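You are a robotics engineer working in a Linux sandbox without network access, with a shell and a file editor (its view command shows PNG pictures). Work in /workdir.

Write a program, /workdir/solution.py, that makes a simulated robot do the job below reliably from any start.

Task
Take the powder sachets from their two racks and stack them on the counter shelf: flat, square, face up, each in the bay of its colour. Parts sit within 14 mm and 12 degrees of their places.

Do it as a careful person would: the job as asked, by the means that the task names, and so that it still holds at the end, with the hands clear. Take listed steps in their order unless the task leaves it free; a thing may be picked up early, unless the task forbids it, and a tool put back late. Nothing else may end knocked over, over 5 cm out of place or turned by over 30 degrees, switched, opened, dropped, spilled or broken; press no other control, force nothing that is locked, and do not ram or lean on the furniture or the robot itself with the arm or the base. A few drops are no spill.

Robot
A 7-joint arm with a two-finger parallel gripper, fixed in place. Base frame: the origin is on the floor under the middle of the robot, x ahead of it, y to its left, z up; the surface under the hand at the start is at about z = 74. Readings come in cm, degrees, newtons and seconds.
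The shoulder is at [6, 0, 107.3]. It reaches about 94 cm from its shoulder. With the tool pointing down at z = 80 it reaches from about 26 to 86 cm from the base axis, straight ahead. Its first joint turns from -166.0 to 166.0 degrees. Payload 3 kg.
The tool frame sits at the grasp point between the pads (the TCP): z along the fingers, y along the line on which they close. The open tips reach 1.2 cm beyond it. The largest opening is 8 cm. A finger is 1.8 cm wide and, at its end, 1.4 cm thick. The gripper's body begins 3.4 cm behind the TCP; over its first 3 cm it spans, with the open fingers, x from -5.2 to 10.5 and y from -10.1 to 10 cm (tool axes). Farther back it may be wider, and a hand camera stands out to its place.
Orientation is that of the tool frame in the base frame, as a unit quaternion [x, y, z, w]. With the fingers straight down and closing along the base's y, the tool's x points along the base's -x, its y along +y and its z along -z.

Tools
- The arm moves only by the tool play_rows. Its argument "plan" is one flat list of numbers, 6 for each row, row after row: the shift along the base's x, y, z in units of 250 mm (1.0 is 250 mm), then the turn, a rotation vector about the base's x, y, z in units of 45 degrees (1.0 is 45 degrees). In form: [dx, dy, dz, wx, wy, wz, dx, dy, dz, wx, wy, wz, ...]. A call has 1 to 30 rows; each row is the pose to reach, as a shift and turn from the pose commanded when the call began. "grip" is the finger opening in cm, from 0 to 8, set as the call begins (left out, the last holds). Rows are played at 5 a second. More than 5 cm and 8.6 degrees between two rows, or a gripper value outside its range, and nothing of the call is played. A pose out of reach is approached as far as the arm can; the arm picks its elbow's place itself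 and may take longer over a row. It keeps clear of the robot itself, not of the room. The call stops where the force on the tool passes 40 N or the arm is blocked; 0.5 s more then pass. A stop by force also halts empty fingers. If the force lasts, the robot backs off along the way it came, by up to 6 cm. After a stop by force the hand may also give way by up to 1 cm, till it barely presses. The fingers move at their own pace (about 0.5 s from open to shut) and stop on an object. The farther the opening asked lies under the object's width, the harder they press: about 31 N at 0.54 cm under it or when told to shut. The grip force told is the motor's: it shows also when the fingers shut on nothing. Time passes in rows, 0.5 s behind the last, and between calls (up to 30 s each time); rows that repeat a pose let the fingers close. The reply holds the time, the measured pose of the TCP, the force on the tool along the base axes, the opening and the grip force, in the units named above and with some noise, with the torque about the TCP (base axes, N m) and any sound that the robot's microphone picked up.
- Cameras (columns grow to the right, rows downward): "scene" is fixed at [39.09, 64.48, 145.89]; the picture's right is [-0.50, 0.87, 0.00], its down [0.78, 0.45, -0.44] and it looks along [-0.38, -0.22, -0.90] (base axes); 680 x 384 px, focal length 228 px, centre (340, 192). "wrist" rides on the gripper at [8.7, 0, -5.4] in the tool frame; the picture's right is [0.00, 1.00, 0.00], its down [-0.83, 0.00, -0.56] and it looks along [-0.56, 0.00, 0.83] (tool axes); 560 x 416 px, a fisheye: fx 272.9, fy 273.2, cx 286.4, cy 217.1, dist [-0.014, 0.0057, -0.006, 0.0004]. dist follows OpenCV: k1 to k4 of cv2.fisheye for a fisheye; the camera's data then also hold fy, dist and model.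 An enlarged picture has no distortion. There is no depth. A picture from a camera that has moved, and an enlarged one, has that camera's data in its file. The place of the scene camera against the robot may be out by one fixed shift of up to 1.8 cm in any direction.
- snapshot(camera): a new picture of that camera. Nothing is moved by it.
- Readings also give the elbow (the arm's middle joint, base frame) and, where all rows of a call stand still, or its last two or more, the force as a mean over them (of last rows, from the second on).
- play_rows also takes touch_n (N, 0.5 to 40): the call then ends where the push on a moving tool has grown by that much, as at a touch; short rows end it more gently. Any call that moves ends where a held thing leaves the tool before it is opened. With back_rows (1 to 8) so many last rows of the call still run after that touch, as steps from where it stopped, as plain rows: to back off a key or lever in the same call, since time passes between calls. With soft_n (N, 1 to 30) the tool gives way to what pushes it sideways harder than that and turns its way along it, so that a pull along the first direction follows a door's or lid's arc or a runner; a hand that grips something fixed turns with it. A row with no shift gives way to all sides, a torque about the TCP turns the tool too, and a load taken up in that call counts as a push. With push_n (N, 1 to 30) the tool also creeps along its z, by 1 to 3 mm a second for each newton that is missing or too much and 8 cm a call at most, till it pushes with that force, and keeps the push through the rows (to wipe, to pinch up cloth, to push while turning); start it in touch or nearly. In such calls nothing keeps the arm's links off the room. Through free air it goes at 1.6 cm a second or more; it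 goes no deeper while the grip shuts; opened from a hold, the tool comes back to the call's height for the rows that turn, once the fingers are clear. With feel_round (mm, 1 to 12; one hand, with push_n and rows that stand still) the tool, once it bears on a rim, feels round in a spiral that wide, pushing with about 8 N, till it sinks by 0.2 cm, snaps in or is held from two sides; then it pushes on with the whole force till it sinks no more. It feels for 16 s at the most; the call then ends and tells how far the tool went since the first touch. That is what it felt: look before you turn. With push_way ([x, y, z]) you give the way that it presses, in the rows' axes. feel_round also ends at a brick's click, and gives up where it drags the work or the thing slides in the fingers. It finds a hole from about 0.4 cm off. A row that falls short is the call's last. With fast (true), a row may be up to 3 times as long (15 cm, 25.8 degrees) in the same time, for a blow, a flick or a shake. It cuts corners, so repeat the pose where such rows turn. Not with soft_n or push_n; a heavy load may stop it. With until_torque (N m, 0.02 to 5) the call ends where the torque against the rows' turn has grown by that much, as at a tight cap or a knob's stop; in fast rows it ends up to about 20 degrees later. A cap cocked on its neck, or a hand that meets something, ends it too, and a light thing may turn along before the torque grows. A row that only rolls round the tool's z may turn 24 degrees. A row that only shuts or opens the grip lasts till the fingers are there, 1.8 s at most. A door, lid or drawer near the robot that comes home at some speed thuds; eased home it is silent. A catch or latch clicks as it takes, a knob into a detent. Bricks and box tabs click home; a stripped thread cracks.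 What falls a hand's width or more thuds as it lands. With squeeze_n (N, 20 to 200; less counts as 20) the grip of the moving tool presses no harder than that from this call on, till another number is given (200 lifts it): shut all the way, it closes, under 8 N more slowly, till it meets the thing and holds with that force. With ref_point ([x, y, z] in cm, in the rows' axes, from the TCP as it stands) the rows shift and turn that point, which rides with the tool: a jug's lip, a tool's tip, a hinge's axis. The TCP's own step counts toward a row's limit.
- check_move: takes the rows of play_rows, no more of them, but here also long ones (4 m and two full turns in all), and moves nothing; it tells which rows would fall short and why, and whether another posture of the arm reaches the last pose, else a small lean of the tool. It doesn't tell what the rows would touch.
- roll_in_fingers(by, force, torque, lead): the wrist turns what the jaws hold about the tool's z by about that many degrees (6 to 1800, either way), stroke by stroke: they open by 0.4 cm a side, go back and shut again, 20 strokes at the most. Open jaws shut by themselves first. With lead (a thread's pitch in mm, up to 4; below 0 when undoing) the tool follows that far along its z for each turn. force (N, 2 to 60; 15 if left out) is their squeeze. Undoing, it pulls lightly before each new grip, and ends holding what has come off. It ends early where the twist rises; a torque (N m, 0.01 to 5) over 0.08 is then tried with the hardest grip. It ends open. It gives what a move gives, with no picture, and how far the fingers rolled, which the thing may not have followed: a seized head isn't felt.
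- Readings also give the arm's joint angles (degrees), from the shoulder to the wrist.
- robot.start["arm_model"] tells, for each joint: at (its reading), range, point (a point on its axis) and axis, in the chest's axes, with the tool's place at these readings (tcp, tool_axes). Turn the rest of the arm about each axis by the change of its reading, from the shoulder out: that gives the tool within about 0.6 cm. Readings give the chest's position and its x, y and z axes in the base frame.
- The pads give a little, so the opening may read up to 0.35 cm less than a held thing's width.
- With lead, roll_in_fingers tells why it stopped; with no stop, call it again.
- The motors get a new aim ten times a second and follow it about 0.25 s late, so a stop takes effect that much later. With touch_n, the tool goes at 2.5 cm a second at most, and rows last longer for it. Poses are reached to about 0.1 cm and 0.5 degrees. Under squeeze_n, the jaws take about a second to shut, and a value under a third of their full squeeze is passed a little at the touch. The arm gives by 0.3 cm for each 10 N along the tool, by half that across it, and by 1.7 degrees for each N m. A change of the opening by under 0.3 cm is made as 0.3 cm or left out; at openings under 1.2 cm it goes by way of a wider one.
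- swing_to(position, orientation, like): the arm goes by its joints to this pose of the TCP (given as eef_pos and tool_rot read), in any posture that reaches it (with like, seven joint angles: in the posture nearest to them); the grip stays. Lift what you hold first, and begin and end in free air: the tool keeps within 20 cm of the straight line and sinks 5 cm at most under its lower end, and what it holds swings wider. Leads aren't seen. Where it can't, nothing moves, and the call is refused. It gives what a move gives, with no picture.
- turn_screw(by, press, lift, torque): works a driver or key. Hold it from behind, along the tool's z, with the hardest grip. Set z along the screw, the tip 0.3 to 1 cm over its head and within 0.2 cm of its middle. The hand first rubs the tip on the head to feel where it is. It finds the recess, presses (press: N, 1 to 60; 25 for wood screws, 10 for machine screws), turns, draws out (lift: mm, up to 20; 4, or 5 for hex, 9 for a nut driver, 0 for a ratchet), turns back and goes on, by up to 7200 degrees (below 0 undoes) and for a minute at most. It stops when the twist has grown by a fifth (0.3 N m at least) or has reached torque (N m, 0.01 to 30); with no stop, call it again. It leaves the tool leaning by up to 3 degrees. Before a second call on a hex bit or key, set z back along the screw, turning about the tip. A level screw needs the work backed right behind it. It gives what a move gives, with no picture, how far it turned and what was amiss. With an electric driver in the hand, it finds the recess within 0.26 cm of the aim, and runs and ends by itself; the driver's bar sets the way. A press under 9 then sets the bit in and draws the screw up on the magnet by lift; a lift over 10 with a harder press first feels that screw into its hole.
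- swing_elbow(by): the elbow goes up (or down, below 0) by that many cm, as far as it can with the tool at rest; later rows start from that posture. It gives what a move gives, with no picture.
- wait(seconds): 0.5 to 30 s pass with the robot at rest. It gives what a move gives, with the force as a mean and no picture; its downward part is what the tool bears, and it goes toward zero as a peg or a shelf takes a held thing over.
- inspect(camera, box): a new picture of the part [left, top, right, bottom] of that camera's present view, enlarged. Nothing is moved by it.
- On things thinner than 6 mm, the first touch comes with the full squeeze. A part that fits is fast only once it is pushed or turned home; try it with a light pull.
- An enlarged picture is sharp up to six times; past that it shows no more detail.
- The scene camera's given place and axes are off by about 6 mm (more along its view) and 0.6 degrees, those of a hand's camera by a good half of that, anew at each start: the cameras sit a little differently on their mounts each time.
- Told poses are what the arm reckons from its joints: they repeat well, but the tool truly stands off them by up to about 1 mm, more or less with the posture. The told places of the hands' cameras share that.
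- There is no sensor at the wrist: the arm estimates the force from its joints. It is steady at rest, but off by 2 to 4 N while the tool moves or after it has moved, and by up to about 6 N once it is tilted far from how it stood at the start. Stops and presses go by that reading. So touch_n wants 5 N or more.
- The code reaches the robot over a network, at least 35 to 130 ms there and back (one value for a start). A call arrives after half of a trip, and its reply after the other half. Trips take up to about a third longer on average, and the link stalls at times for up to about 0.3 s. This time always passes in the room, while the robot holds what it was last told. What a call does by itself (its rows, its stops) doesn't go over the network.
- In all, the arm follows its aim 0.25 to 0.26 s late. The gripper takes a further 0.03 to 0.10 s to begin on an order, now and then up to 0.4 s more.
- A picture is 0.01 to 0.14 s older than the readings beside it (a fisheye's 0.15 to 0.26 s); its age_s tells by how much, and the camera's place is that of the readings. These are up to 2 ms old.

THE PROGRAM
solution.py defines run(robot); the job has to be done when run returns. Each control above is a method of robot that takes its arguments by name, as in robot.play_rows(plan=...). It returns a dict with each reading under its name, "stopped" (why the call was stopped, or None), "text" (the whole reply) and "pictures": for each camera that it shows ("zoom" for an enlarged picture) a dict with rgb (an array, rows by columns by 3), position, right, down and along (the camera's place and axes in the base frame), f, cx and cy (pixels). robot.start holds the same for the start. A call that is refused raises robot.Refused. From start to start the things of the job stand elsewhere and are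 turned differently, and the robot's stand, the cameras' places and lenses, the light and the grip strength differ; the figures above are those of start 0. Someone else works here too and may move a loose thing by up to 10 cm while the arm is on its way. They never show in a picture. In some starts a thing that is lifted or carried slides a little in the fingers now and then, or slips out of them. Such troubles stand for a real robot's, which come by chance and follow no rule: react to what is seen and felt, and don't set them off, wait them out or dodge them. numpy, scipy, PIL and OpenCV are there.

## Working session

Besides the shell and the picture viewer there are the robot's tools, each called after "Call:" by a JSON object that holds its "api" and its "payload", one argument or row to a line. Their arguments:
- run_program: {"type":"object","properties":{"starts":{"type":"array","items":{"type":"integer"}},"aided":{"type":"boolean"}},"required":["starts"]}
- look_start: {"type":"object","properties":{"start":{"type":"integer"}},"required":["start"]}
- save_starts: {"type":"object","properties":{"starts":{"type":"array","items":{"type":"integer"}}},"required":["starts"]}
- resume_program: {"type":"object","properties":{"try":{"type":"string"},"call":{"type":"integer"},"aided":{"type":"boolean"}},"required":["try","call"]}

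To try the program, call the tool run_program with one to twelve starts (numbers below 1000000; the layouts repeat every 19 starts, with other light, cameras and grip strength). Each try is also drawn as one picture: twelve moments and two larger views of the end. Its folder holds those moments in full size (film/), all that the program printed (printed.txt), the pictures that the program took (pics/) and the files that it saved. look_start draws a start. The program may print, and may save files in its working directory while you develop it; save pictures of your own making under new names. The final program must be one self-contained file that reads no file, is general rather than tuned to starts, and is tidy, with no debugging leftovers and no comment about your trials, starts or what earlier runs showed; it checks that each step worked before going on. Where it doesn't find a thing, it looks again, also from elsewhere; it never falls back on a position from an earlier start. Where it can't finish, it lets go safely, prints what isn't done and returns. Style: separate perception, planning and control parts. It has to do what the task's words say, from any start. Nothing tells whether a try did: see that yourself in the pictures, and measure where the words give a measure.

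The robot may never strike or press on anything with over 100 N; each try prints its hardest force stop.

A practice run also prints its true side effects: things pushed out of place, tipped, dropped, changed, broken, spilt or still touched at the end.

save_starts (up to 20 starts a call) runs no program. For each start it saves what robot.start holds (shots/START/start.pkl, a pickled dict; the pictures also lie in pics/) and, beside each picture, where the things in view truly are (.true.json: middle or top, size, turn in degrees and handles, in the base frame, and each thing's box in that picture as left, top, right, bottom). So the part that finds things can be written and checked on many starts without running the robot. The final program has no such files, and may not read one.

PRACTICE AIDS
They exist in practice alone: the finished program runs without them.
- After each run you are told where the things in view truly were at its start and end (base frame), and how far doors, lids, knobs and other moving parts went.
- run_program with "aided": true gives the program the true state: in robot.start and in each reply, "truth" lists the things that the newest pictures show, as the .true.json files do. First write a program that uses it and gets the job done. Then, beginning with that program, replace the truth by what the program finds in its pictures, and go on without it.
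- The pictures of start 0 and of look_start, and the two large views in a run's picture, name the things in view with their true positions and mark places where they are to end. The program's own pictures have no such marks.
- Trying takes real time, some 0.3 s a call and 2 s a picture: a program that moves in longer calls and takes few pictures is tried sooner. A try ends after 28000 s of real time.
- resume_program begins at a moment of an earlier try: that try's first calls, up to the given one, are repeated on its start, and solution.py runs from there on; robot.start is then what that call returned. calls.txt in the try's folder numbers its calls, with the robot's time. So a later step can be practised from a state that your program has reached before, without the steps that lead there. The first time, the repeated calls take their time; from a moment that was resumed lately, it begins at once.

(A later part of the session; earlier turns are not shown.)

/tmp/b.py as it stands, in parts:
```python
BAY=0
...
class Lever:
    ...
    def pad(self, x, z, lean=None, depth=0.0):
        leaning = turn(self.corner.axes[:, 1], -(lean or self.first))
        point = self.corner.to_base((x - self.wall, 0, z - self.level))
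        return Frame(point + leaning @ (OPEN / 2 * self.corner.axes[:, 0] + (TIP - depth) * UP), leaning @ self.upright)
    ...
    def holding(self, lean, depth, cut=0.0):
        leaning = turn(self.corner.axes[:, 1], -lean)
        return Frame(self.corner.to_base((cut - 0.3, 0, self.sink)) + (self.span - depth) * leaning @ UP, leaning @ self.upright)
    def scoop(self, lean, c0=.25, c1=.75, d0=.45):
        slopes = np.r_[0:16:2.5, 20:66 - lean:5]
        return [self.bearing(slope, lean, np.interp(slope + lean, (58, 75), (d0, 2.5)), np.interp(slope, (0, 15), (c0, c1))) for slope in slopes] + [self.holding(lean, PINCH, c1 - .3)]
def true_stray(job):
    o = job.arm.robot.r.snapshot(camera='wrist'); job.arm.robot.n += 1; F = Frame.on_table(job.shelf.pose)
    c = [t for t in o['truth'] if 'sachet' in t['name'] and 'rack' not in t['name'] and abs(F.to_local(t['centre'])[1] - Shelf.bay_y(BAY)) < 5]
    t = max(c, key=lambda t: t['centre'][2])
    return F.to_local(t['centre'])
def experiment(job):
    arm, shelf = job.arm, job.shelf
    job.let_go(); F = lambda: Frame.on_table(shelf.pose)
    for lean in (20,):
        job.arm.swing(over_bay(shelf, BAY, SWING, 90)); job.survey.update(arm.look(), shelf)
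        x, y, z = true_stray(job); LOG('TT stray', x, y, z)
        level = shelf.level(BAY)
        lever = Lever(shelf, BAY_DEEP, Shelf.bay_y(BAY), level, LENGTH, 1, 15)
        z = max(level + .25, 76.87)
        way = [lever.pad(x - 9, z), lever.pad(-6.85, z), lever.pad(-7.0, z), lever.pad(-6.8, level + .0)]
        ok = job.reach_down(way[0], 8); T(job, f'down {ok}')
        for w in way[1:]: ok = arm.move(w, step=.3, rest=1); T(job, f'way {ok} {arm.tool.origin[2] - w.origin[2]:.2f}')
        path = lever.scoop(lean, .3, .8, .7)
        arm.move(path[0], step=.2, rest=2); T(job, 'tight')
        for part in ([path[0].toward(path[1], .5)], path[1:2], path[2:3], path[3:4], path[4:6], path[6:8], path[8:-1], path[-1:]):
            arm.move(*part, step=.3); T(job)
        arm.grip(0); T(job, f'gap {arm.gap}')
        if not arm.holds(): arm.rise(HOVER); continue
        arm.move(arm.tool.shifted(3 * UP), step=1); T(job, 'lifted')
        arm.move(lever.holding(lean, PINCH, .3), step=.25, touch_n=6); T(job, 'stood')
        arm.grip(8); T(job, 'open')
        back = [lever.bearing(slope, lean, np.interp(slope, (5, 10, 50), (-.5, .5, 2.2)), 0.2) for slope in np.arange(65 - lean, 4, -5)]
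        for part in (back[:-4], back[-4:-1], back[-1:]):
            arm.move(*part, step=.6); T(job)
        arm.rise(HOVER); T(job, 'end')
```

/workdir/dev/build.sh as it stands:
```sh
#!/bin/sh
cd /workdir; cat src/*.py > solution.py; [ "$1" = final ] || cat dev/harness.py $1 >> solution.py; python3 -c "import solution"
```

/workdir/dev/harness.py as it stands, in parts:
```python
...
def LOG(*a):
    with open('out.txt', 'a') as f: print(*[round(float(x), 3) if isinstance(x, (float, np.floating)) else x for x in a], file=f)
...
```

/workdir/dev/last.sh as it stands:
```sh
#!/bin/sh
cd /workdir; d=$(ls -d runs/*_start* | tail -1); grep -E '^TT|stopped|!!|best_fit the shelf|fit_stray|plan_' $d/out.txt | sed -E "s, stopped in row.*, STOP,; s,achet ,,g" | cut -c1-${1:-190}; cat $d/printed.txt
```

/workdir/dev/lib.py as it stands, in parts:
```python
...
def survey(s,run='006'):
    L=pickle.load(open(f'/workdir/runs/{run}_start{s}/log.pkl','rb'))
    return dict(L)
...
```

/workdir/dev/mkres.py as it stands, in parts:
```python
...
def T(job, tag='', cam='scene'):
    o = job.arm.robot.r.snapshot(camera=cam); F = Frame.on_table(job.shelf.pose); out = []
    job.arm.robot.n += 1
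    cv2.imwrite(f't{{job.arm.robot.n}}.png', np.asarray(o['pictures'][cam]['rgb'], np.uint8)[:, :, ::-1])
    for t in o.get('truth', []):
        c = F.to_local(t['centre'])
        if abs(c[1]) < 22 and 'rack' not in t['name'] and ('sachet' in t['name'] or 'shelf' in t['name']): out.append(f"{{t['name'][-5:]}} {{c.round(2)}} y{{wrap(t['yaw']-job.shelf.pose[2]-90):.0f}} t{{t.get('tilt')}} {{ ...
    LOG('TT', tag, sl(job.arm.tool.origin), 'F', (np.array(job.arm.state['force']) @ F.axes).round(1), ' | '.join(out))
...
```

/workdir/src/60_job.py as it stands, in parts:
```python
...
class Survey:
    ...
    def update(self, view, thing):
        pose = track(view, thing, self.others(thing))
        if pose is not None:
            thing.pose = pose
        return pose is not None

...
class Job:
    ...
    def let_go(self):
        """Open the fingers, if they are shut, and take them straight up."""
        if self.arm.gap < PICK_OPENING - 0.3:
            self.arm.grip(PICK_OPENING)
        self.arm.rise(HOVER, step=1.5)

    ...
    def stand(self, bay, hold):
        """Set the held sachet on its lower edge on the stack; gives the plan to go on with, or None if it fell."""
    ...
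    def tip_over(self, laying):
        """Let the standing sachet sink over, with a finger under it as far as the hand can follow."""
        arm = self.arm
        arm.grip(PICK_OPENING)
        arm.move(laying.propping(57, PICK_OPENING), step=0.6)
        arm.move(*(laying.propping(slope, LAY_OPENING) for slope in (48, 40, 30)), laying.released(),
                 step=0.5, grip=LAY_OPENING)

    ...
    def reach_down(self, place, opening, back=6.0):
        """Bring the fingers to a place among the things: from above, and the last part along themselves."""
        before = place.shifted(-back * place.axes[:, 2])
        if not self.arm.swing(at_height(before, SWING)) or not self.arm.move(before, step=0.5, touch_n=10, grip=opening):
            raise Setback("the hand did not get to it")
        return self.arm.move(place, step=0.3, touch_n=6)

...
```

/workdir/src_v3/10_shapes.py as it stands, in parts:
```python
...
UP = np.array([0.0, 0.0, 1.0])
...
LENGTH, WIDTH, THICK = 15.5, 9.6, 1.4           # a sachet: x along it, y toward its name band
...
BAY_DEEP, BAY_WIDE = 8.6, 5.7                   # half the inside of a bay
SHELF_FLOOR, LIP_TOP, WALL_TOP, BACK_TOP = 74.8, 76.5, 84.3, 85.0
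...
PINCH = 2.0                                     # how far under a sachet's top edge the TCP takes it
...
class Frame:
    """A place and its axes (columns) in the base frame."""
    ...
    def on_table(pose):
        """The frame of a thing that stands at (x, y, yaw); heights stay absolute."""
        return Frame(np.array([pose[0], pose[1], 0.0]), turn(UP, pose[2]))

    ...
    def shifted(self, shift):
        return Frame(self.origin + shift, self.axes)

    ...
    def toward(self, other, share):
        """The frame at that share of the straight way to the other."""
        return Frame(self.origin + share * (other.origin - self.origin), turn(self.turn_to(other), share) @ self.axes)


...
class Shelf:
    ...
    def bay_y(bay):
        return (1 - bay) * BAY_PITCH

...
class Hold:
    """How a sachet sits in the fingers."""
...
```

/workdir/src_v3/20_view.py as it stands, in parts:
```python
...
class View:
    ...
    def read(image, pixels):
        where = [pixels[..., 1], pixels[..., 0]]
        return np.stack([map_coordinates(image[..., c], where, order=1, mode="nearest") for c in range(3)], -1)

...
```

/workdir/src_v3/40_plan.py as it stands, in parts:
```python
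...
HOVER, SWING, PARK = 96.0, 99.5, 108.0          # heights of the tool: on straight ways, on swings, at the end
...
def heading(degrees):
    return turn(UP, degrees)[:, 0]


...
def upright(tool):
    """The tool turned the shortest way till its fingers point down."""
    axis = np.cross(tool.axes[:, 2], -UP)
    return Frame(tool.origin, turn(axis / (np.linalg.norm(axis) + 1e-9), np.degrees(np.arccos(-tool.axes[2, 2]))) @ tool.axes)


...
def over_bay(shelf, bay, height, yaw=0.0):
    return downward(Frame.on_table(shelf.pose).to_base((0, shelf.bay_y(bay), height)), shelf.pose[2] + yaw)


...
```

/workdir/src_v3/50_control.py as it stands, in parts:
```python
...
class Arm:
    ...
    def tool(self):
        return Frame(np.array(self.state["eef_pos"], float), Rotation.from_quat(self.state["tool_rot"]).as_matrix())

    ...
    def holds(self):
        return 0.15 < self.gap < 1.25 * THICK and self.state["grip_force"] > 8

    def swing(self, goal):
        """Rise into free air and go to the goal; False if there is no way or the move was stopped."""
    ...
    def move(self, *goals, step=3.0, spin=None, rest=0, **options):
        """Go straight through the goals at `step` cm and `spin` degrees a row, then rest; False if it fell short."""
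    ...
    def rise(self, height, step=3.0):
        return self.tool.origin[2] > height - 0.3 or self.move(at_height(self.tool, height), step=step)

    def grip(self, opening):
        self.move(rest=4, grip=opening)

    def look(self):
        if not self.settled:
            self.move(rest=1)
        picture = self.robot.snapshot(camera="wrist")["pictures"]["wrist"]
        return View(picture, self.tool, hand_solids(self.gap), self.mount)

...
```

```bash
cd /workdir; sed -i 's/z = max(level + .25, 76.87)/z = max(level + .25, 77.05)/; s/lever.pad(-6.85, z), lever.pad(-7.0, z), lever.pad(-6.8, level + .0)/lever.pad(-6.85, z), lever.pad(-6.85, level + .0)/' dev/y9.py; (echo BAY=0; cat dev/y9.py) > /tmp/b.py; python3 dev/mkres.py 022_start4 67 /tmp/b.py
```

```text
(no output)
```

Call:
{"api": "resume_program", "payload": {
  "try": "022_start4",
  "call": 67,
  "aided": true
}}

```text
start 4: the program ran to its end; ended at 133 s after 33 calls; force stops 0; side effects: none; picture: runs/035_start4/film.png
truly, at the start (base frame, cm): washing powder sachet middle [35.9, 40.2, 79.3], turned -90.0 degrees; washing powder sachet middle [39.4, 39.7, 79.3], turned -90.0 degrees; washing powder sachet middle [42.8, 39.3, 79.3], turned -90.0 degrees; washing powder sachet middle [46.3, 38.9, 79.3], turned -90.0 degrees; washing powder sachet middle [49.8, 38.5, 79.3], turned -90.0 degrees; washing powder sachet middle [53.3, 38.0, 79.3], turned -90.0 degrees; washing powder sachet middle [56.7, 37.6, 79.3], turned -90.0 degrees; washing powder sachet middle [60.2, 37.2, 79.3], turned -90.0 degrees; washing powder sachet middle [63.7, 36.7, 79.3], turned -90.0 degrees; washing powder sachet middle [37.6, -25.3, 79.3], turned 0.0 degrees; washing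 powder sachet middle [41.0, -26.2, 79.3], turned 0.0 degrees; washing powder sachet middle [44.4, -27.1, 79.3], turned 0.0 degrees; washing powder sachet middle [47.7, -28.0, 79.3], turned 0.0 degrees; washing powder sachet middle [51.1, -28.9, 79.3], turned 0.0 degrees; washing powder sachet middle [54.5, -29.8, 79.3], turned 0.0 degrees; washing powder sachet middle [57.9, -30.7, 79.3], turned 0.0 degrees
truly, at the end (base frame, cm): washing powder sachet middle [36.0, 40.2, 79.3], turned -6.0 degrees; washing powder sachet middle [39.5, 39.7, 79.3], turned -6.0 degrees; washing powder sachet middle [43.0, 39.3, 79.3], turned -6.0 degrees; washing powder sachet middle [46.4, 38.9, 79.3], turned -6.0 degrees; washing powder sachet middle [53.2, 15.7, 77.0], turned 89.0 degrees; washing powder sachet middle [53.4, 38.0, 79.3], turned -6.0 degrees; washing powder sachet middle [52.6, 15.5, 75.5], turned -90.0 degrees; washing powder sachet middle [60.3, 37.2, 79.3], turned -6.0 degrees; washing powder sachet middle [63.8, 36.7, 79.3], turned -6.0 degrees; washing powder sachet middle [37.6, -25.3, 79.3], turned 0.0 degrees; washing powder sachet middle [41.0, -26.2, 79.3], turned 0.0 degrees; washing powder sachet middle [44.4, -27.1, 79.3], turned 0.0 degrees; washing powder sachet middle [47.7, -28.0, 79.3], turned 0.0 degrees; washing powder sachet middle [51.1, -28.9, 79.3], turned 0.0 degrees; washing powder sachet middle [54.5, -29.8, 79.3], turned 0.0 degrees; washing powder sachet middle [57.9, -30.7, 79.3], turned 0.0 degrees
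```

```bash
cd /workdir; dev/last.sh
```

```text
best_fit the shelf 0.871 [51.87  4.08  0.01] [-0.    0.02  0.06]
TT stray -0.569 12.017 77.0
TT down True [-6.  11.9 79.2] F [-0.1 -0.9 -0.5] [-0.57 12.02 77.  ] y4 t180 [76.2, 77.7] | [ 0.23 11.42 75.5 ] y-179 t0 [74.8, 76.2]
TT way True 0.01 [-3.4 12.  79.2] F [-1.3 -0.9  1.6] [ 0.83 11.52 77.  ] y-0 t180 [76.2, 77.7] | [ 0.33 11.42 75.5 ] y-179 t0 [74.8, 76.2]
TT way True -0.00 [-3.3 12.  78.4] F [-0.4 -0.8  1.5] [ 0.83 11.52 77.  ] y-0 t180 [76.2, 77.7] | [ 0.33 11.42 75.5 ] y-179 t0 [74.8, 76.2]
TT tight [-2.9 12.  78.5] F [-1.2  0.7  0.8] [ 1.13 11.52 77.  ] y-1 t180 [76.2, 77.7] | [ 0.53 11.42 75.5 ] y180 t0 [74.8, 76.2]
TT  [-2.8 12.  78.8] F [-1.2 -0.2  1.4] [ 1.23 11.52 77.  ] y-1 t179 [76.2, 77.8] | [ 0.63 11.42 75.5 ] y180 t0 [74.8, 76.2]
TT  [-2.8 12.  79. ] F [-0.6 -2.   1. ] [ 1.23 11.52 77.1 ] y-1 t179 [76.2, 78.0] | [ 0.63 11.42 75.5 ] y180 t0 [74.8, 76.2]
TT  [-2.7 12.1 79.7] F [-3.2  0.6  0.1] [ 1.33 11.52 77.3 ] y-1 t177 [76.1, 78.4] | [ 0.63 11.42 75.5 ] y180 t0 [74.8, 76.2]
TT  [-2.4 12.  80.2] F [-0.6  1.3  0.1] [ 1.43 11.62 77.  ] y-1 t180 [76.2, 77.7] | [ 0.73 11.42 75.5 ] y180 t0 [74.8, 76.2]
TT  [-2.1 12.  81.4] F [-2.2  0.1 -0.1] [ 1.33 11.62 77.  ] y-1 t180 [76.2, 77.7] | [ 0.73 11.42 75.5 ] y180 t0 [74.8, 76.2]
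TT  [-1.5 12.  83.3] F [-1.8 -0.2  0.1] [ 1.33 11.62 77.  ] y-1 t180 [76.2, 77.7] | [ 0.73 11.42 75.5 ] y180 t0 [74.8, 76.2]
TT  [ 2.2 12.  87.9] F [-1.1 -0.3  0.5] [ 1.33 11.62 77.  ] y-1 t180 [76.2, 77.7] | [ 0.73 11.42 75.5 ] y180 t0 [74.8, 76.2]
TT  [ 4.2 12.  88.5] F [-1.1 -0.9  0.3] [ 1.33 11.62 77.  ] y-1 t180 [76.2, 77.7] | [ 0.73 11.42 75.5 ] y180 t0 [74.8, 76.2]
TT gap 0.0 [ 4.2 12.  88.5] F [-1.4 -0.7  0.5] [ 1.33 11.62 77.  ] y-1 t180 [76.2, 77.7] | [ 0.73 11.42 75.5 ] y180 t0 [74.8, 76.2]
```

```bash
cd /workdir; python3 - <<'EOF'
s=open('dev/y9.py').read()
s=s.replace("np.interp(slope, (0, 15), (c0, c1))","np.interp(slope, (0, 10), (c0, c1))")
s=s.replace("""        path = lever.scoop(lean, .3, .8, .7)
        arm.move(path[0], step=.2, rest=2); T(job, 'tight')
        for part in ([path[0].toward(path[1], .5)], path[1:2], path[2:3], path[3:4], path[4:6], path[6:8], path[8:-1], path[-1:]):
            arm.move(*part, step=.3); T(job)
""","""        path = lever.scoop(lean, .3, 1.0, .7)
        for part in (path[:8], path[8:-1], path[-1:]):
            arm.move(*part, step=.8); T(job)
""")
open('dev/y9.py','w').write(s)
EOF
(echo BAY=0; cat dev/y9.py) > /tmp/b.py; python3 dev/mkres.py 022_start4 67 /tmp/b.py
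```

```text
(no output)
```

Call:
{"api": "resume_program", "payload": {
  "try": "022_start4",
  "call": 67,
  "aided": true
}}

```text
start 4: the program ran to its end; ended at 123 s after 21 calls; force stops 0; side effects: none; picture: runs/036_start4/film.png
truly, at the start (base frame, cm): washing powder sachet middle [35.9, 40.2, 79.3], turned -90.0 degrees; washing powder sachet middle [39.4, 39.7, 79.3], turned -90.0 degrees; washing powder sachet middle [42.8, 39.3, 79.3], turned -90.0 degrees; washing powder sachet middle [46.3, 38.9, 79.3], turned -90.0 degrees; washing powder sachet middle [49.8, 38.5, 79.3], turned -90.0 degrees; washing powder sachet middle [53.3, 38.0, 79.3], turned -90.0 degrees; washing powder sachet middle [56.7, 37.6, 79.3], turned -90.0 degrees; washing powder sachet middle [60.2, 37.2, 79.3], turned -90.0 degrees; washing powder sachet middle [63.7, 36.7, 79.3], turned -90.0 degrees; washing powder sachet middle [37.6, -25.3, 79.3], turned 0.0 degrees; washing powder sachet middle [41.0, -26.2, 79.3], turned 0.0 degrees; washing powder sachet middle [44.4, -27.1, 79.3], turned 0.0 degrees; washing powder sachet middle [47.7, -28.0, 79.3], turned 0.0 degrees; washing powder sachet middle [51.1, -28.9, 79.3], turned 0.0 degrees; washing powder sachet middle [54.5, -29.8, 79.3], turned 0.0 degrees; washing powder sachet middle [57.9, -30.7, 79.3], turned 0.0 degrees
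truly, at the end (base frame, cm): washing powder sachet middle [36.0, 40.2, 79.3], turned -6.0 degrees; washing powder sachet middle [39.5, 39.7, 79.3], turned -6.0 degrees; washing powder sachet middle [43.0, 39.3, 79.3], turned -6.0 degrees; washing powder sachet middle [46.4, 38.9, 79.3], turned -6.0 degrees; washing powder sachet middle [53.9, 15.5, 77.0], turned 88.0 degrees; washing powder sachet middle [53.4, 38.0, 79.3], turned -6.0 degrees; washing powder sachet middle [53.3, 15.5, 75.5], turned -91.0 degrees; washing powder sachet middle [60.3, 37.2, 79.3], turned -6.0 degrees; washing powder sachet middle [63.8, 36.7, 79.3], turned -6.0 degrees; washing powder sachet middle [37.6, -25.3, 79.3], turned 0.0 degrees; washing powder sachet middle [41.0, -26.2, 79.3], turned 0.0 degrees; washing powder sachet middle [44.4, -27.1, 79.3], turned 0.0 degrees; washing powder sachet middle [47.7, -28.0, 79.3], turned 0.0 degrees; washing powder sachet middle [51.1, -28.9, 79.3], turned 0.0 degrees; washing powder sachet middle [54.5, -29.8, 79.3], turned 0.0 degrees; washing powder sachet middle [57.9, -30.7, 79.3], turned 0.0 degrees
```

```bash
cd /workdir; dev/last.sh
```

```text
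best_fit the shelf 0.867 [51.85  4.08 -0.  ] [-0.03  0.01  0.04]
TT stray -0.546 12.023 77.0
TT down True [-6.  12.1 79.2] F [-1.4 -1.1  1.7] [-0.55 12.02 77.  ] y4 t180 [76.2, 77.7] | [ 0.25 11.42 75.5 ] y-179 t0 [74.8, 76.2]
TT way True -0.00 [-3.3 12.  79.2] F [-0.1  0.1  0.9] [ 0.95 11.52 77.  ] y0 t180 [76.2, 77.7] | [ 0.55 11.42 75.5 ] y-179 t0 [74.8, 76.2]
TT way True 0.02 [-3.2 12.  78.5] F [-2.4 -3.1  2. ] [ 0.95 11.52 77.  ] y0 t180 [76.2, 77.7] | [ 0.55 11.42 75.5 ] y-179 t0 [74.8, 76.2]
TT  [-1.4 12.  83.3] F [ 0.1 -0.5  0.1] [ 2.15 11.42 77.1 ] y-2 t179 [76.2, 78.0] | [ 1.45 11.42 75.5 ] y179 t0 [74.8, 76.2]
TT  [ 2.4 12.  87.8] F [-0.5 -0.2  0.7] [ 2.05 11.42 77.  ] y-2 t180 [76.2, 77.7] | [ 1.45 11.42 75.5 ] y179 t0 [74.8, 76.2]
TT  [ 4.4 11.9 88.4] F [-1.6 -0.8  0.9] [ 2.05 11.42 77.  ] y-2 t180 [76.2, 77.7] | [ 1.45 11.42 75.5 ] y179 t0 [74.8, 76.2]
TT gap 0.0 [ 4.4 12.  88.5] F [-2.6 -0.1  0.3] [ 2.05 11.42 77.  ] y-2 t180 [76.2, 77.7] | [ 1.45 11.42 75.5 ] y179 t0 [74.8, 76.2]
```

```bash
cd /workdir; python3 -c "import mujoco" 2>&1 | tail -1; python3 - <<'EOF'
s=open('dev/y9.py').read()
s=s.replace("np.interp(slope, (0, 10), (c0, c1))","np.interp(slope, (0, 10, 45), (c0, c0 + .55, c1))")
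s=s.replace("""        path = lever.scoop(lean, .3, 1.0, .7)
        for part in (path[:8], path[8:-1], path[-1:]):
""","""        path = lever.scoop(lean, .2, 1.7, .7)
        for part in (path[:-2], path[-2:-1], path[-1:]):
""")
s=s.replace("arm.move(lever.holding(lean, PINCH, .3), step=.25, touch_n=6)","job.survey.update(arm.look(), shelf); lever = Lever(shelf, BAY_DEEP, Shelf.bay_y(BAY), level, LENGTH, 1, 15); arm.move(lever.holding(lean, PINCH, .0), step=.25, touch_n=6)")
s=s.replace("np.interp(slope, (5, 10, 50), (-.5, .5, 2.2)), 0.2)","np.interp(slope, (5, 10, 50), (-.5, .5, 2.2)), 0.0)")
open('dev/y9.py','w').write(s)
EOF
(echo BAY=0; cat dev/y9.py) > /tmp/b.py; python3 dev/mkres.py 022_start4 67 /tmp/b.py
```

```text
(no output)
```

Call:
{"api": "resume_program", "payload": {
  "try": "022_start4",
  "call": 67,
  "aided": true
}}

```text
start 4: the program ran to its end; ended at 137 s after 36 calls; force stops 0; side effects: none; picture: runs/037_start4/film.png
truly, at the start (base frame, cm): washing powder sachet middle [35.9, 40.2, 79.3], turned -90.0 degrees; washing powder sachet middle [39.4, 39.7, 79.3], turned -90.0 degrees; washing powder sachet middle [42.8, 39.3, 79.3], turned -90.0 degrees; washing powder sachet middle [46.3, 38.9, 79.3], turned -90.0 degrees; washing powder sachet middle [49.8, 38.5, 79.3], turned -90.0 degrees; washing powder sachet middle [53.3, 38.0, 79.3], turned -90.0 degrees; washing powder sachet middle [56.7, 37.6, 79.3], turned -90.0 degrees; washing powder sachet middle [60.2, 37.2, 79.3], turned -90.0 degrees; washing powder sachet middle [63.7, 36.7, 79.3], turned -90.0 degrees; washing powder sachet middle [37.6, -25.3, 79.3], turned 0.0 degrees; washing powder sachet middle [41.0, -26.2, 79.3], turned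 0.0 degrees; washing powder sachet middle [44.4, -27.1, 79.3], turned 0.0 degrees; washing powder sachet middle [47.7, -28.0, 79.3], turned 0.0 degrees; washing powder sachet middle [51.1, -28.9, 79.3], turned 0.0 degrees; washing powder sachet middle [54.5, -29.8, 79.3], turned 0.0 degrees; washing powder sachet middle [57.9, -30.7, 79.3], turned 0.0 degrees
truly, at the end (base frame, cm): washing powder sachet middle [36.0, 40.2, 79.3], turned -6.0 degrees; washing powder sachet middle [39.5, 39.7, 79.3], turned -6.0 degrees; washing powder sachet middle [43.0, 39.3, 79.3], turned -6.0 degrees; washing powder sachet middle [46.4, 38.9, 79.3], turned -6.0 degrees; washing powder sachet middle [54.0, 16.0, 77.0], turned 88.0 degrees; washing powder sachet middle [53.4, 38.0, 79.3], turned -6.0 degrees; washing powder sachet middle [52.4, 15.6, 75.5], turned -92.0 degrees; washing powder sachet middle [60.3, 37.2, 79.3], turned -6.0 degrees; washing powder sachet middle [63.8, 36.7, 79.3], turned -6.0 degrees; washing powder sachet middle [37.6, -25.3, 79.3], turned 0.0 degrees; washing powder sachet middle [41.0, -26.2, 79.3], turned 0.0 degrees; washing powder sachet middle [44.4, -27.1, 79.3], turned 0.0 degrees; washing powder sachet middle [47.7, -28.0, 79.3], turned 0.0 degrees; washing powder sachet middle [51.1, -28.9, 79.3], turned 0.0 degrees; washing powder sachet middle [54.5, -29.8, 79.3], turned 0.0 degrees; washing powder sachet middle [57.9, -30.7, 79.3], turned 0.0 degrees
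```

```bash
cd /workdir; dev/last.sh
```

```text
best_fit the shelf 0.871 [51.87  4.08  0.01] [-0.    0.02  0.06]
TT stray -0.569 12.017 77.0
TT down True [-6.  11.9 79.2] F [-0.3 -0.8  0.6] [-0.57 12.02 77.  ] y4 t180 [76.2, 77.7] | [ 0.23 11.42 75.5 ] y-179 t0 [74.8, 76.2]
TT way True 0.04 [-3.3 12.  79.3] F [-2.7 -0.5  0.8] [ 0.83 11.52 77.  ] y-0 t180 [76.2, 77.7] | [ 0.33 11.42 75.5 ] y-179 t0 [74.8, 76.2]
TT way True 0.01 [-3.3 12.  78.4] F [-0.5 -1.   1.3] [ 0.83 11.52 77.  ] y-0 t180 [76.2, 77.7] | [ 0.43 11.42 75.5 ] y-179 t0 [74.8, 76.2]
TT  [ 2.  12.  87.3] F [-1.7  1.5 -0.2] [ 4.03 11.52 81.  ] y-1 t137 [75.2, 86.8] | [ 1.23 11.42 75.5 ] y180 t0 [74.8, 76.2]
TT  [ 3.2 12.1 88. ] F [-0.2 -0.4  0.6] [ 4.63 11.52 81.4 ] y-1 t131 [75.1, 87.7] | [ 1.03 11.42 75.5 ] y180 t0 [74.8, 76.2]
TT  [ 5.1 11.9 88.4] F [-1.6 -1.2  0.3] [ 5.43 11.52 81.8 ] y-0 t123 [74.8, 88.7] | [ 0.93 11.42 75.5 ] y180 t0 [74.8, 76.2]
TT gap 1.22 [ 5.1 11.9 88.4] F [-1.3 -1.3  0.3] [ 7.13 11.62 82.2 ] y-0 t108 [74.6, 89.9] | [ 0.73 11.42 75.5 ] y180 t0 [74.8, 76.2]
TT lifted [ 5.1 12.  91.4] F [-1.7 -0.6 -1.4] [ 7.13 11.62 85.3 ] y-0 t108 [77.6, 92.9] | [ 0.73 11.42 75.5 ] y180 t0 [74.8, 76.2]
best_fit the shelf 0.951 [52.8   4.17 -2.43] [ 0.92  0.08 -2.44]
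TT stood [ 3.6 12.  88.4] F [-0.5  0.3  0.2] [ 5.71 11.69 82.3 ] y0 t108 [74.6, 89.9] | [-0.68 11.32 75.5 ] y-178 t0 [74.8, 76.2]
TT open [ 3.6 12.  88.4] F [-0.9 -0.5  0.7] [ 4.12 11.52 81.5 ] y2 t122 [74.5, 88.5] | [-0.88 11.31 75.5 ] y-179 t0 [74.8, 76.2]
TT  [-1.7 12.  84. ] F [-0.7 -0.8  1.4] [ 1.51 11.61 79.4 ] y1 t151 [75.0, 83.8] | [-0.88 11.41 75.5 ] y-179 t0 [74.8, 76.2]
TT  [-3.1 12.  81. ] F [-1.9 -1.2  1.5] [ 0.9  11.88 78.  ] y0 t166 [75.3, 80.7] | [-0.88 11.41 75.5 ] y-180 t0 [74.8, 76.2]
TT  [-3.4 12.1 80.8] F [-0.6 -1.   1.2] [ 0.8  11.88 77.7 ] y0 t170 [75.6, 79.8] | [-0.88 11.41 75.5 ] y-180 t0 [74.8, 76.2]
TT end [-3.4 12.  96. ] F [-0.4  0.8  1. ] [ 0.7  11.87 77.  ] y0 t180 [76.2, 77.7] | [-0.88 11.41 75.5 ] y-180 t0 [74.8, 76.2]
```

```bash
cd /workdir; python3 - <<'EOF'
s=open('dev/y9.py').read()
s=s[:s.index('def experiment')]+'''
def experiment(job):
    arm, shelf = job.arm, job.shelf
    job.let_go(); F = lambda: Frame.on_table(shelf.pose)
    for first in (11,):
        job.arm.swing(over_bay(shelf, BAY, SWING, 90)); job.survey.update(arm.look(), shelf)
        x, y, z = true_stray(job); LOG('TT stray', x, y, z)
        level = shelf.level(BAY); e = 1.4 * np.sin(np.radians(first)); t = np.tan(np.radians(first))
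        lever = Lever(shelf, BAY_DEEP, y, level, LENGTH, 1, first)
        job.reach_down(lever.pad(x - 3.8, level + THICK + e + .6), 8); T(job, 'over')
        arm.move(lever.pad(x - 3.8, level + THICK + e - .15), step=.3, rest=1); T(job, 'pressed')
        arm.move(arm.tool.shifted((1.3 - x) * heading(shelf.pose[2])), step=.3, rest=1); T(job, 'dragged'); arm.rise(82, step=.5); T(job, 'off')
        job.arm.swing(over_bay(shelf, BAY, SWING, 90)); job.survey.update(arm.look(), shelf)
        lever = Lever(shelf, BAY_DEEP, Shelf.bay_y(BAY), level, LENGTH, 1, first)
        z = level + 1.5; x0 = -BAY_DEEP + 1.38 + (LIP_TOP - z + e) * t - .25
        way = [lever.pad(x0 + .6, z), lever.pad(x0, z), lever.pad(x0 + (1.5 - e - .1) * t, level + e + .1)]
        ok = job.reach_down(way[0], 8); T(job, f'down {ok}')
        for w in way[1:]: ok = arm.move(w, step=.3, rest=1); T(job, f'way {ok} {arm.tool.origin[2] - w.origin[2]:.2f}')
        path = lever.scoop(20, .1, 1.5, .33)
        for part in (path[:-2], path[-2:-1], path[-1:]):
            arm.move(*part, step=.8); T(job)
        arm.grip(0); T(job, f'gap {arm.gap}')
        if not arm.holds(): arm.rise(HOVER); continue
        arm.move(arm.tool.shifted(12 * UP), step=1); T(job, 'lifted')
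        arm.move(upright(arm.tool))
        hold = Hold(-1, LENGTH, 1.7)
        laying = job.stand(BAY, hold); T(job, 'stood')
        job.tip_over(laying); T(job, 'tipped')
        arm.rise(HOVER); T(job, 'end')
'''
open('dev/y10.py','w').write(s)
EOF
(echo BAY=1; cat dev/y10.py) > /tmp/b.py; python3 dev/mkres.py 022_start0 113 /tmp/b.py
```

```text
(no output)
```

Call:
{"api": "resume_program", "payload": {
  "try": "022_start0",
  "call": 113,
  "aided": true
}}

```text
start 0: the program crashed; ended at 187 s after 4 calls; force stops 0; side effects: none; picture: runs/038_start0/film.png
truly, at the start (base frame, cm): washing powder sachet middle [22.4, 51.4, 79.3], turned 135.0 degrees; washing powder sachet middle [24.9, 53.8, 79.3], turned 135.0 degrees; washing powder sachet middle [27.4, 56.3, 79.3], turned 135.0 degrees; washing powder sachet middle [30.0, 58.7, 79.3], turned 135.0 degrees; washing powder sachet middle [32.5, 61.1, 79.3], turned 135.0 degrees; washing powder sachet middle [35.0, 63.6, 79.3], turned 135.0 degrees; washing powder sachet middle [37.5, 66.0, 79.3], turned 135.0 degrees; washing powder sachet middle [40.0, 68.4, 79.3], turned 135.0 degrees; washing powder sachet middle [42.5, 70.9, 79.3], turned 135.0 degrees; washing powder sachet middle [62.6, 5.5, 79.3], turned 0.0 degrees; washing powder sachet middle [65.3, 7.8, 79.3], turned 0.0 degrees; washing powder sachet middle [67.9, 10.1, 79.3], turned 0.0 degrees; washing powder sachet middle [70.6, 12.4, 79.3], turned 0.0 degrees; washing powder sachet middle [73.2, 14.7, 79.3], turned 0.0 degrees; washing powder sachet middle [75.9, 16.9, 79.3], turned 0.0 degrees; washing powder sachet middle [78.5, 19.2, 79.3], turned 0.0 degrees
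truly, at the end (base frame, cm): washing powder sachet middle [39.8, 40.1, 78.4], turned -45.0 degrees; washing powder sachet middle [24.9, 53.8, 79.3], turned -74.0 degrees; washing powder sachet middle [27.4, 56.3, 79.3], turned -74.0 degrees; washing powder sachet middle [30.0, 58.7, 79.3], turned -74.0 degrees; washing powder sachet middle [39.6, 40.1, 77.0], turned -45.0 degrees; washing powder sachet middle [35.0, 63.6, 79.3], turned -74.0 degrees; washing powder sachet middle [39.6, 40.2, 75.5], turned -45.0 degrees; washing powder sachet middle [40.0, 68.4, 79.3], turned -74.0 degrees; washing powder sachet middle [42.5, 70.9, 79.3], turned -74.0 degrees; washing powder sachet middle [60.3, 3.5, 79.3], turned 112.0 degrees; washing powder sachet middle [63.1, 5.9, 79.3], turned 115.0 degrees; washing powder sachet middle [65.7, 8.2, 79.3], turned 115.0 degrees; washing powder sachet middle [68.4, 10.5, 79.3], turned 115.0 degrees; washing powder sachet middle [71.0, 12.8, 79.3], turned 115.0 degrees; washing powder sachet middle [73.7, 15.1, 79.3], turned 115.0 degrees; washing powder sachet middle [76.3, 17.4, 79.3], turned 115.0 degrees
Traceback (most recent call last):
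  File "solution.py", line 1615, in run
    experiment(restore(Spy(robot)))
    ~~~~~~~~~~^^^^^^^^^^^^^^^^^^^^^
  File "solution.py", line 1648, in experiment
    x, y, z = true_stray(job); LOG('TT stray', x, y, z)
              ~~~~~~~~~~^^^^^
  File "solution.py", line 1640, in true_stray
    t = max(c, key=lambda t: t['centre'][2])
ValueError: max() iterable argument is empty
```

```bash
cd /workdir; dev/last.sh
```

```text
best_fit the shelf 0.756 [48.03 32.31 45.  ] [-0.06  0.02 -0.14]
Traceback (most recent call last):
  File "solution.py", line 1615, in run
    experiment(restore(Spy(robot)))
    ~~~~~~~~~~^^^^^^^^^^^^^^^^^^^^^
  File "solution.py", line 1648, in experiment
    x, y, z = true_stray(job); LOG('TT stray', x, y, z)
              ~~~~~~~~~~^^^^^
  File "solution.py", line 1640, in true_stray
    t = max(c, key=lambda t: t['centre'][2])
ValueError: max() iterable argument is empty
```

```bash
cd /workdir; for s in 0 5 3 2 1; do echo start $s; grep -nE 'DROP|fit_stray|== transfer' runs/022_start$s/out.txt | grep -A1 -B1 DROP | cut -c1-150; grep -A7 DROP runs/022_start$s/out.txt | cut -c1-110 | tail -7; done
```

```text
start 0
112:== transfer the right rack 8 0 [3, 0, 0] drawn 0.0
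134:DROP f 0.761 g 1.7 [ 4.   0.4 96. ] call 111
146:fit_stray 4 0.337 [48.01 32.33 75.66] [ 0.01  0.06 75.66] 1.473 2.185 up
   #112 play_ 180.4 [40.92, 39.34, 96.05] F [0.7, -1.5, -0.6] g 1.74 0.0 q [34, 6, 19, 128, -24, 50, 23] 
   #113 play_ 181.8 [40.96, 39.36, 96.03] F [0.8, -1.2, -1.0] g 2.33 0.0 q [34, 6, 19, 128, -23, 50, 23] 
   #114 swing 184.3 [38.15, 42.21, 102.97] F [0.1, -3.0, -0.6] g 2.33 0.1 q [35, 0, 18, 125, 0, 55, 98] 
   #116 pic
   #117 swing 188.2 [38.12, 36.49, 102.96] F [0.0, -1.0, -1.3] g 2.33 0.0 q [43, -8, 5, 134, 1, 54, 3] 
   #119 pic
   #120 swing 192.1 [43.82, 36.54, 103.01] F [0.8, -1.8, -0.1] g 2.33 0.1 q [43, -1, 1, 126, 0, 55, -91] 
start 5
177:== transfer the right rack 3 0 [4, 0, 0] drawn 0.646
189:DROP f 0.463 g 1.7 [ -2.6 -11.7  96. ] call 159
202:fit_stray 4 0.214 [55.67 38.02 75.96] [ -0.66 -11.49  75.96] -0.401 4.367 down
   #160 play_ 257.6 [46.75, 45.98, 95.93] F [-0.6, 0.1, -2.0] g 1.73 0.0 q [20, 27, 34, 101, -21, 68, -99] 
   #161 play_ 259.2 [46.77, 46.0, 95.97] F [-0.4, -0.9, -2.4] g 2.32 0.0 q [20, 27, 34, 101, -21, 68, -99] 
   #162 swing 264.7 [43.91, 48.82, 103.0] F [-0.2, -0.4, -3.5] g 2.32 0.0 q [50, 14, 2, 106, -1, 60, 98] 
   #164 pic
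      T owder sachet [55.6, 37.7, 75.5] -44.0 180 [74.8, 76.2]
   #165 swing 268.7 [43.98, 43.17, 103.05] F [-0.7, 1.0, -2.3] g 2.32 0.1 q [43, 7, 6, 116, 0, 57, 4] 
   #167 pic
start 3
86:== transfer the left rack 0 0 [2, 0, 0] drawn 0.0
97:DROP f 0.875 g 1.7 [-1.5 12.4 96. ] call 81
110:fit_stray 4 0.179 [19.81 27.05 74.42] [-18.49   1.12  74.42] 12.526 2.952 down
   #82 play_ 125.0 [26.53, 46.54, 95.99] F [-1.2, 1.7, -2.2] g 1.71 0.1 q [72, 6, -2, 128, -17, 55, -144]  hea
   #83 play_ 126.4 [26.44, 46.46, 95.99] F [0.0, 2.2, -2.1] g 2.31 0.0 q [72, 5, -2, 128, -17, 54, -144] 
   #84 swing 133.2 [23.61, 49.35, 102.95] F [-0.8, 2.6, -2.5] g 2.31 0.0 q [22, -2, 48, 126, 2, 55, 114] 
   #86 pic
      T owder sachet [19.8, 27.1, 74.7] 148.0 180 [74.0, 75.4]
   #87 swing 137.0 [23.57, 43.65, 103.02] F [-1.2, 1.0, 0.8] g 2.31 0.0 q [65, -10, 3, 137, 1, 54, 22] 
   #89 pic
start 2
116:== transfer the right rack 8 0 [3, 0, 0] drawn 0.0
138:DROP f 0.74 g 1.7 [ 4.4 -0.8 96. ] call 114
150:fit_stray 4 0.339 [25.82 32.02 75.77] [-15.74  15.36  75.77] -57.458 8.833 up
   #115 play_ 177.1 [40.67, 39.38, 96.04] F [0.3, 0.7, -1.2] g 1.71 0.0 q [35, 6, 18, 128, -24, 50, 24] 
   #116 play_ 179.4 [40.66, 39.44, 96.05] F [-0.1, 0.4, -1.7] g 2.32 0.0 q [35, 6, 18, 128, -24, 50, 24] 
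   #117 swing 181.9 [37.85, 42.28, 103.03] F [1.5, -1.6, -1.0] g 2.32 0.0 q [36, -1, 17, 126, 0, 55, 98] 
   #119 pic
   #120 swing 185.7 [37.77, 36.62, 103.02] F [1.0, -0.4, -1.2] g 2.32 0.2 q [45, -8, 4, 134, 0, 54, 4] 
   #122 pic
   #123 swing 189.6 [43.47, 36.64, 103.03] F [1.5, -0.3, -1.6] g 2.32 0.0 q [45, -1, -1, 126, 0, 55, -90] 
start 1
140:== transfer the right rack 3 0 [4, 0, 0] drawn 0.0
151:DROP f 1.028 g 1.7 [-0.1 10.2 96. ] call 122
164:fit_stray 4 0.231 [33.31 39.69 80.4 ] [-0.    0.53 80.4 ] 20.743 35.414 down
   #123 play_ 198.5 [26.58, 46.5, 96.01] F [-0.2, 1.0, -0.4] g 1.68 0.2 q [34, 7, 37, 128, -22, 56, -141]  hea
   #124 play_ 200.1 [26.58, 46.5, 96.01] F [-0.2, 0.9, -0.5] g 2.28 0.1 q [34, 7, 37, 128, -22, 56, -141] 
   #125 swing 206.8 [23.7, 49.27, 102.98] F [-0.5, -2.2, -1.1] g 2.28 0.0 q [17, -3, 53, 127, 3, 54, 113] 
   #127 pic
      T owder sachet [33.4, 39.5, 80.5] 168.0 142 [74.3, 86.7]
   #128 swing 210.7 [23.79, 43.65, 102.99] F [-0.6, -1.5, -1.3] g 2.28 0.0 q [66, -10, 2, 137, 0, 54, 22] 
   #130 pic
```

```bash
cd /workdir; (echo BAY=2; cat dev/y10.py) > /tmp/b.py; python3 dev/mkres.py 022_start5 161 /tmp/b.py
```

```text
(no output)
```

Call:
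{"api": "resume_program", "payload": {
  "try": "022_start5",
  "call": 161,
  "aided": true
}}

```text
start 5: the program ran to its end; ended at 313 s after 36 calls; force stops 0; side effects: none; picture: runs/039_start5/film.png
truly, at the start (base frame, cm): washing powder sachet middle [20.2, 61.3, 79.3], turned 0.0 degrees; washing powder sachet middle [22.5, 63.9, 79.3], turned 0.0 degrees; washing powder sachet middle [24.9, 66.5, 79.3], turned 0.0 degrees; washing powder sachet middle [27.3, 69.0, 79.3], turned 0.0 degrees; washing powder sachet middle [29.7, 71.6, 79.3], turned 0.0 degrees; washing powder sachet middle [32.1, 74.1, 79.3], turned 0.0 degrees; washing powder sachet middle [34.5, 76.7, 79.3], turned 0.0 degrees; washing powder sachet middle [36.9, 79.3, 79.3], turned 0.0 degrees; washing powder sachet middle [39.3, 81.8, 79.3], turned 0.0 degrees; washing powder sachet middle [58.9, 13.1, 79.3], turned 0.0 degrees; washing powder sachet middle [61.2, 15.7, 79.3], turned 0.0 degrees; washing powder sachet middle [63.6, 18.3, 79.3], turned 0.0 degrees; washing powder sachet middle [65.9, 20.9, 79.3], turned 0.0 degrees; washing powder sachet middle [68.2, 23.5, 79.3], turned 0.0 degrees; washing powder sachet middle [70.6, 26.1, 79.3], turned 0.0 degrees; washing powder sachet middle [72.9, 28.7, 79.3], turned 0.0 degrees
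truly, at the end (base frame, cm): washing powder sachet middle [40.5, 54.7, 78.4], turned -41.0 degrees; washing powder sachet middle [15.5, 56.4, 79.3], turned -131.0 degrees; washing powder sachet middle [17.9, 59.0, 79.3], turned -131.0 degrees; washing powder sachet middle [20.3, 61.5, 79.3], turned -131.0 degrees; washing powder sachet middle [40.2, 54.4, 77.0], turned -42.0 degrees; washing powder sachet middle [25.1, 66.7, 79.3], turned -131.0 degrees; washing powder sachet middle [29.9, 71.8, 79.3], turned -131.0 degrees; washing powder sachet middle [32.3, 74.4, 79.3], turned -131.0 degrees; washing powder sachet middle [63.7, 18.4, 79.3], turned 48.0 degrees; washing powder sachet middle [57.8, 39.8, 75.5], turned -43.0 degrees; washing powder sachet middle [68.4, 23.5, 79.3], turned 48.0 degrees; washing powder sachet middle [70.7, 26.2, 79.3], turned 48.0 degrees; washing powder sachet middle [73.1, 28.8, 79.3], turned 48.0 degrees; washing powder sachet middle [75.4, 31.4, 79.3], turned 48.0 degrees; washing powder sachet middle [41.1, 55.2, 79.9], turned -42.0 degrees; counter shelf middle [48.9, 47.2, 79.5], turned -42.0 degrees
```

```bash
cd /workdir; dev/last.sh 150
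```

```text
best_fit the shelf 0.759 [48.03 46.62 45.05] [0.06 0.05 0.12]
TT stray -0.959 -11.659 75.5
TT over [ -1.1 -11.6  79.1] F [ 0.5  1.6 -3.3] [-0.23 11.25 78.4 ] y-179 t0 [77.7, 79.1] | [-0.59 11.32 77.  ] y180 t0 [76.2, 77.7] | [ -0.96 -11.66  
TT pressed [ -1.  -11.7  78.4] F [0.  1.4 1.7] [-0.23 11.25 78.4 ] y-179 t0 [77.7, 79.1] | [-0.59 11.32 77.  ] y180 t0 [76.2, 77.7] | [ -0.89 -11.59  
TT dragged [  1.1 -11.7  78.4] F [-4.5 -0.1  3.8] [ 0.4  11.04 78.4 ] y-176 t0 [77.7, 79.1] | [-0.02 11.04 77.  ] y-177 t0 [76.2, 77.7] | [  1.16 -11.
TT off [  1.3 -11.7  81.8] F [ 0.7  1.1 -2.9] [ 0.4  11.04 78.4 ] y-176 t0 [77.7, 79.1] | [ 0.05 11.11 77.  ] y-177 t0 [76.2, 77.7] | [  1.23 -11.73  
best_fit the shelf 0.753 [49.03 47.33 47.99] [1.01 0.72 2.94]
TT down True [ -3.1 -12.   78.2] F [ 0.6  0.5 -2.4] [-0.24 11.27 78.4 ] y-179 t0 [77.7, 79.1] | [-0.59 11.36 77.  ] y-180 t0 [76.2, 77.7] | [ -0.51 -1
TT way True 0.02 [ -3.6 -12.   78.3] F [ 2.4  1.8 -0.5] [-0.24 11.27 78.4 ] y-179 t0 [77.7, 79.1] | [-0.66 11.29 77.  ] y-180 t0 [76.2, 77.7] | [ -0.5
TT way False 0.67 [ -3.4 -12.   77.8] F [-2.   3.  11.2] [-0.24 11.27 78.4 ] y-179 t0 [77.7, 79.1] | [-0.66 11.29 77.  ] y-180 t0 [76.2, 77.7] | [ -0.
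TT  [  1.6 -12.   86.1] F [-2.1  3.4 -2.7] [-0.24 11.27 78.4 ] y-179 t0 [77.7, 79.1] | [-0.66 11.29 77.  ] y-180 t0 [76.2, 77.7] | [  0.27 -11.55  75.
TT  [  2.9 -12.   87.3] F [-0.9  1.2 -3.5] [-0.24 11.27 78.4 ] y-179 t0 [77.7, 79.1] | [-0.66 11.29 77.  ] y-180 t0 [76.2, 77.7] | [  0.27 -11.55  75.
TT  [  4.9 -12.   87.6] F [ 0.3  0.8 -1.4] [-0.24 11.27 78.4 ] y-179 t0 [77.7, 79.1] | [-0.66 11.29 77.  ] y-180 t0 [76.2, 77.7] | [  0.27 -11.55  75.
TT gap 0.0 [  4.9 -12.   87.7] F [ 1.   1.9 -2. ] [-0.24 11.27 78.4 ] y-179 t0 [77.7, 79.1] | [-0.66 11.29 77.  ] y-180 t0 [76.2, 77.7] | [  0.27 -11.
```

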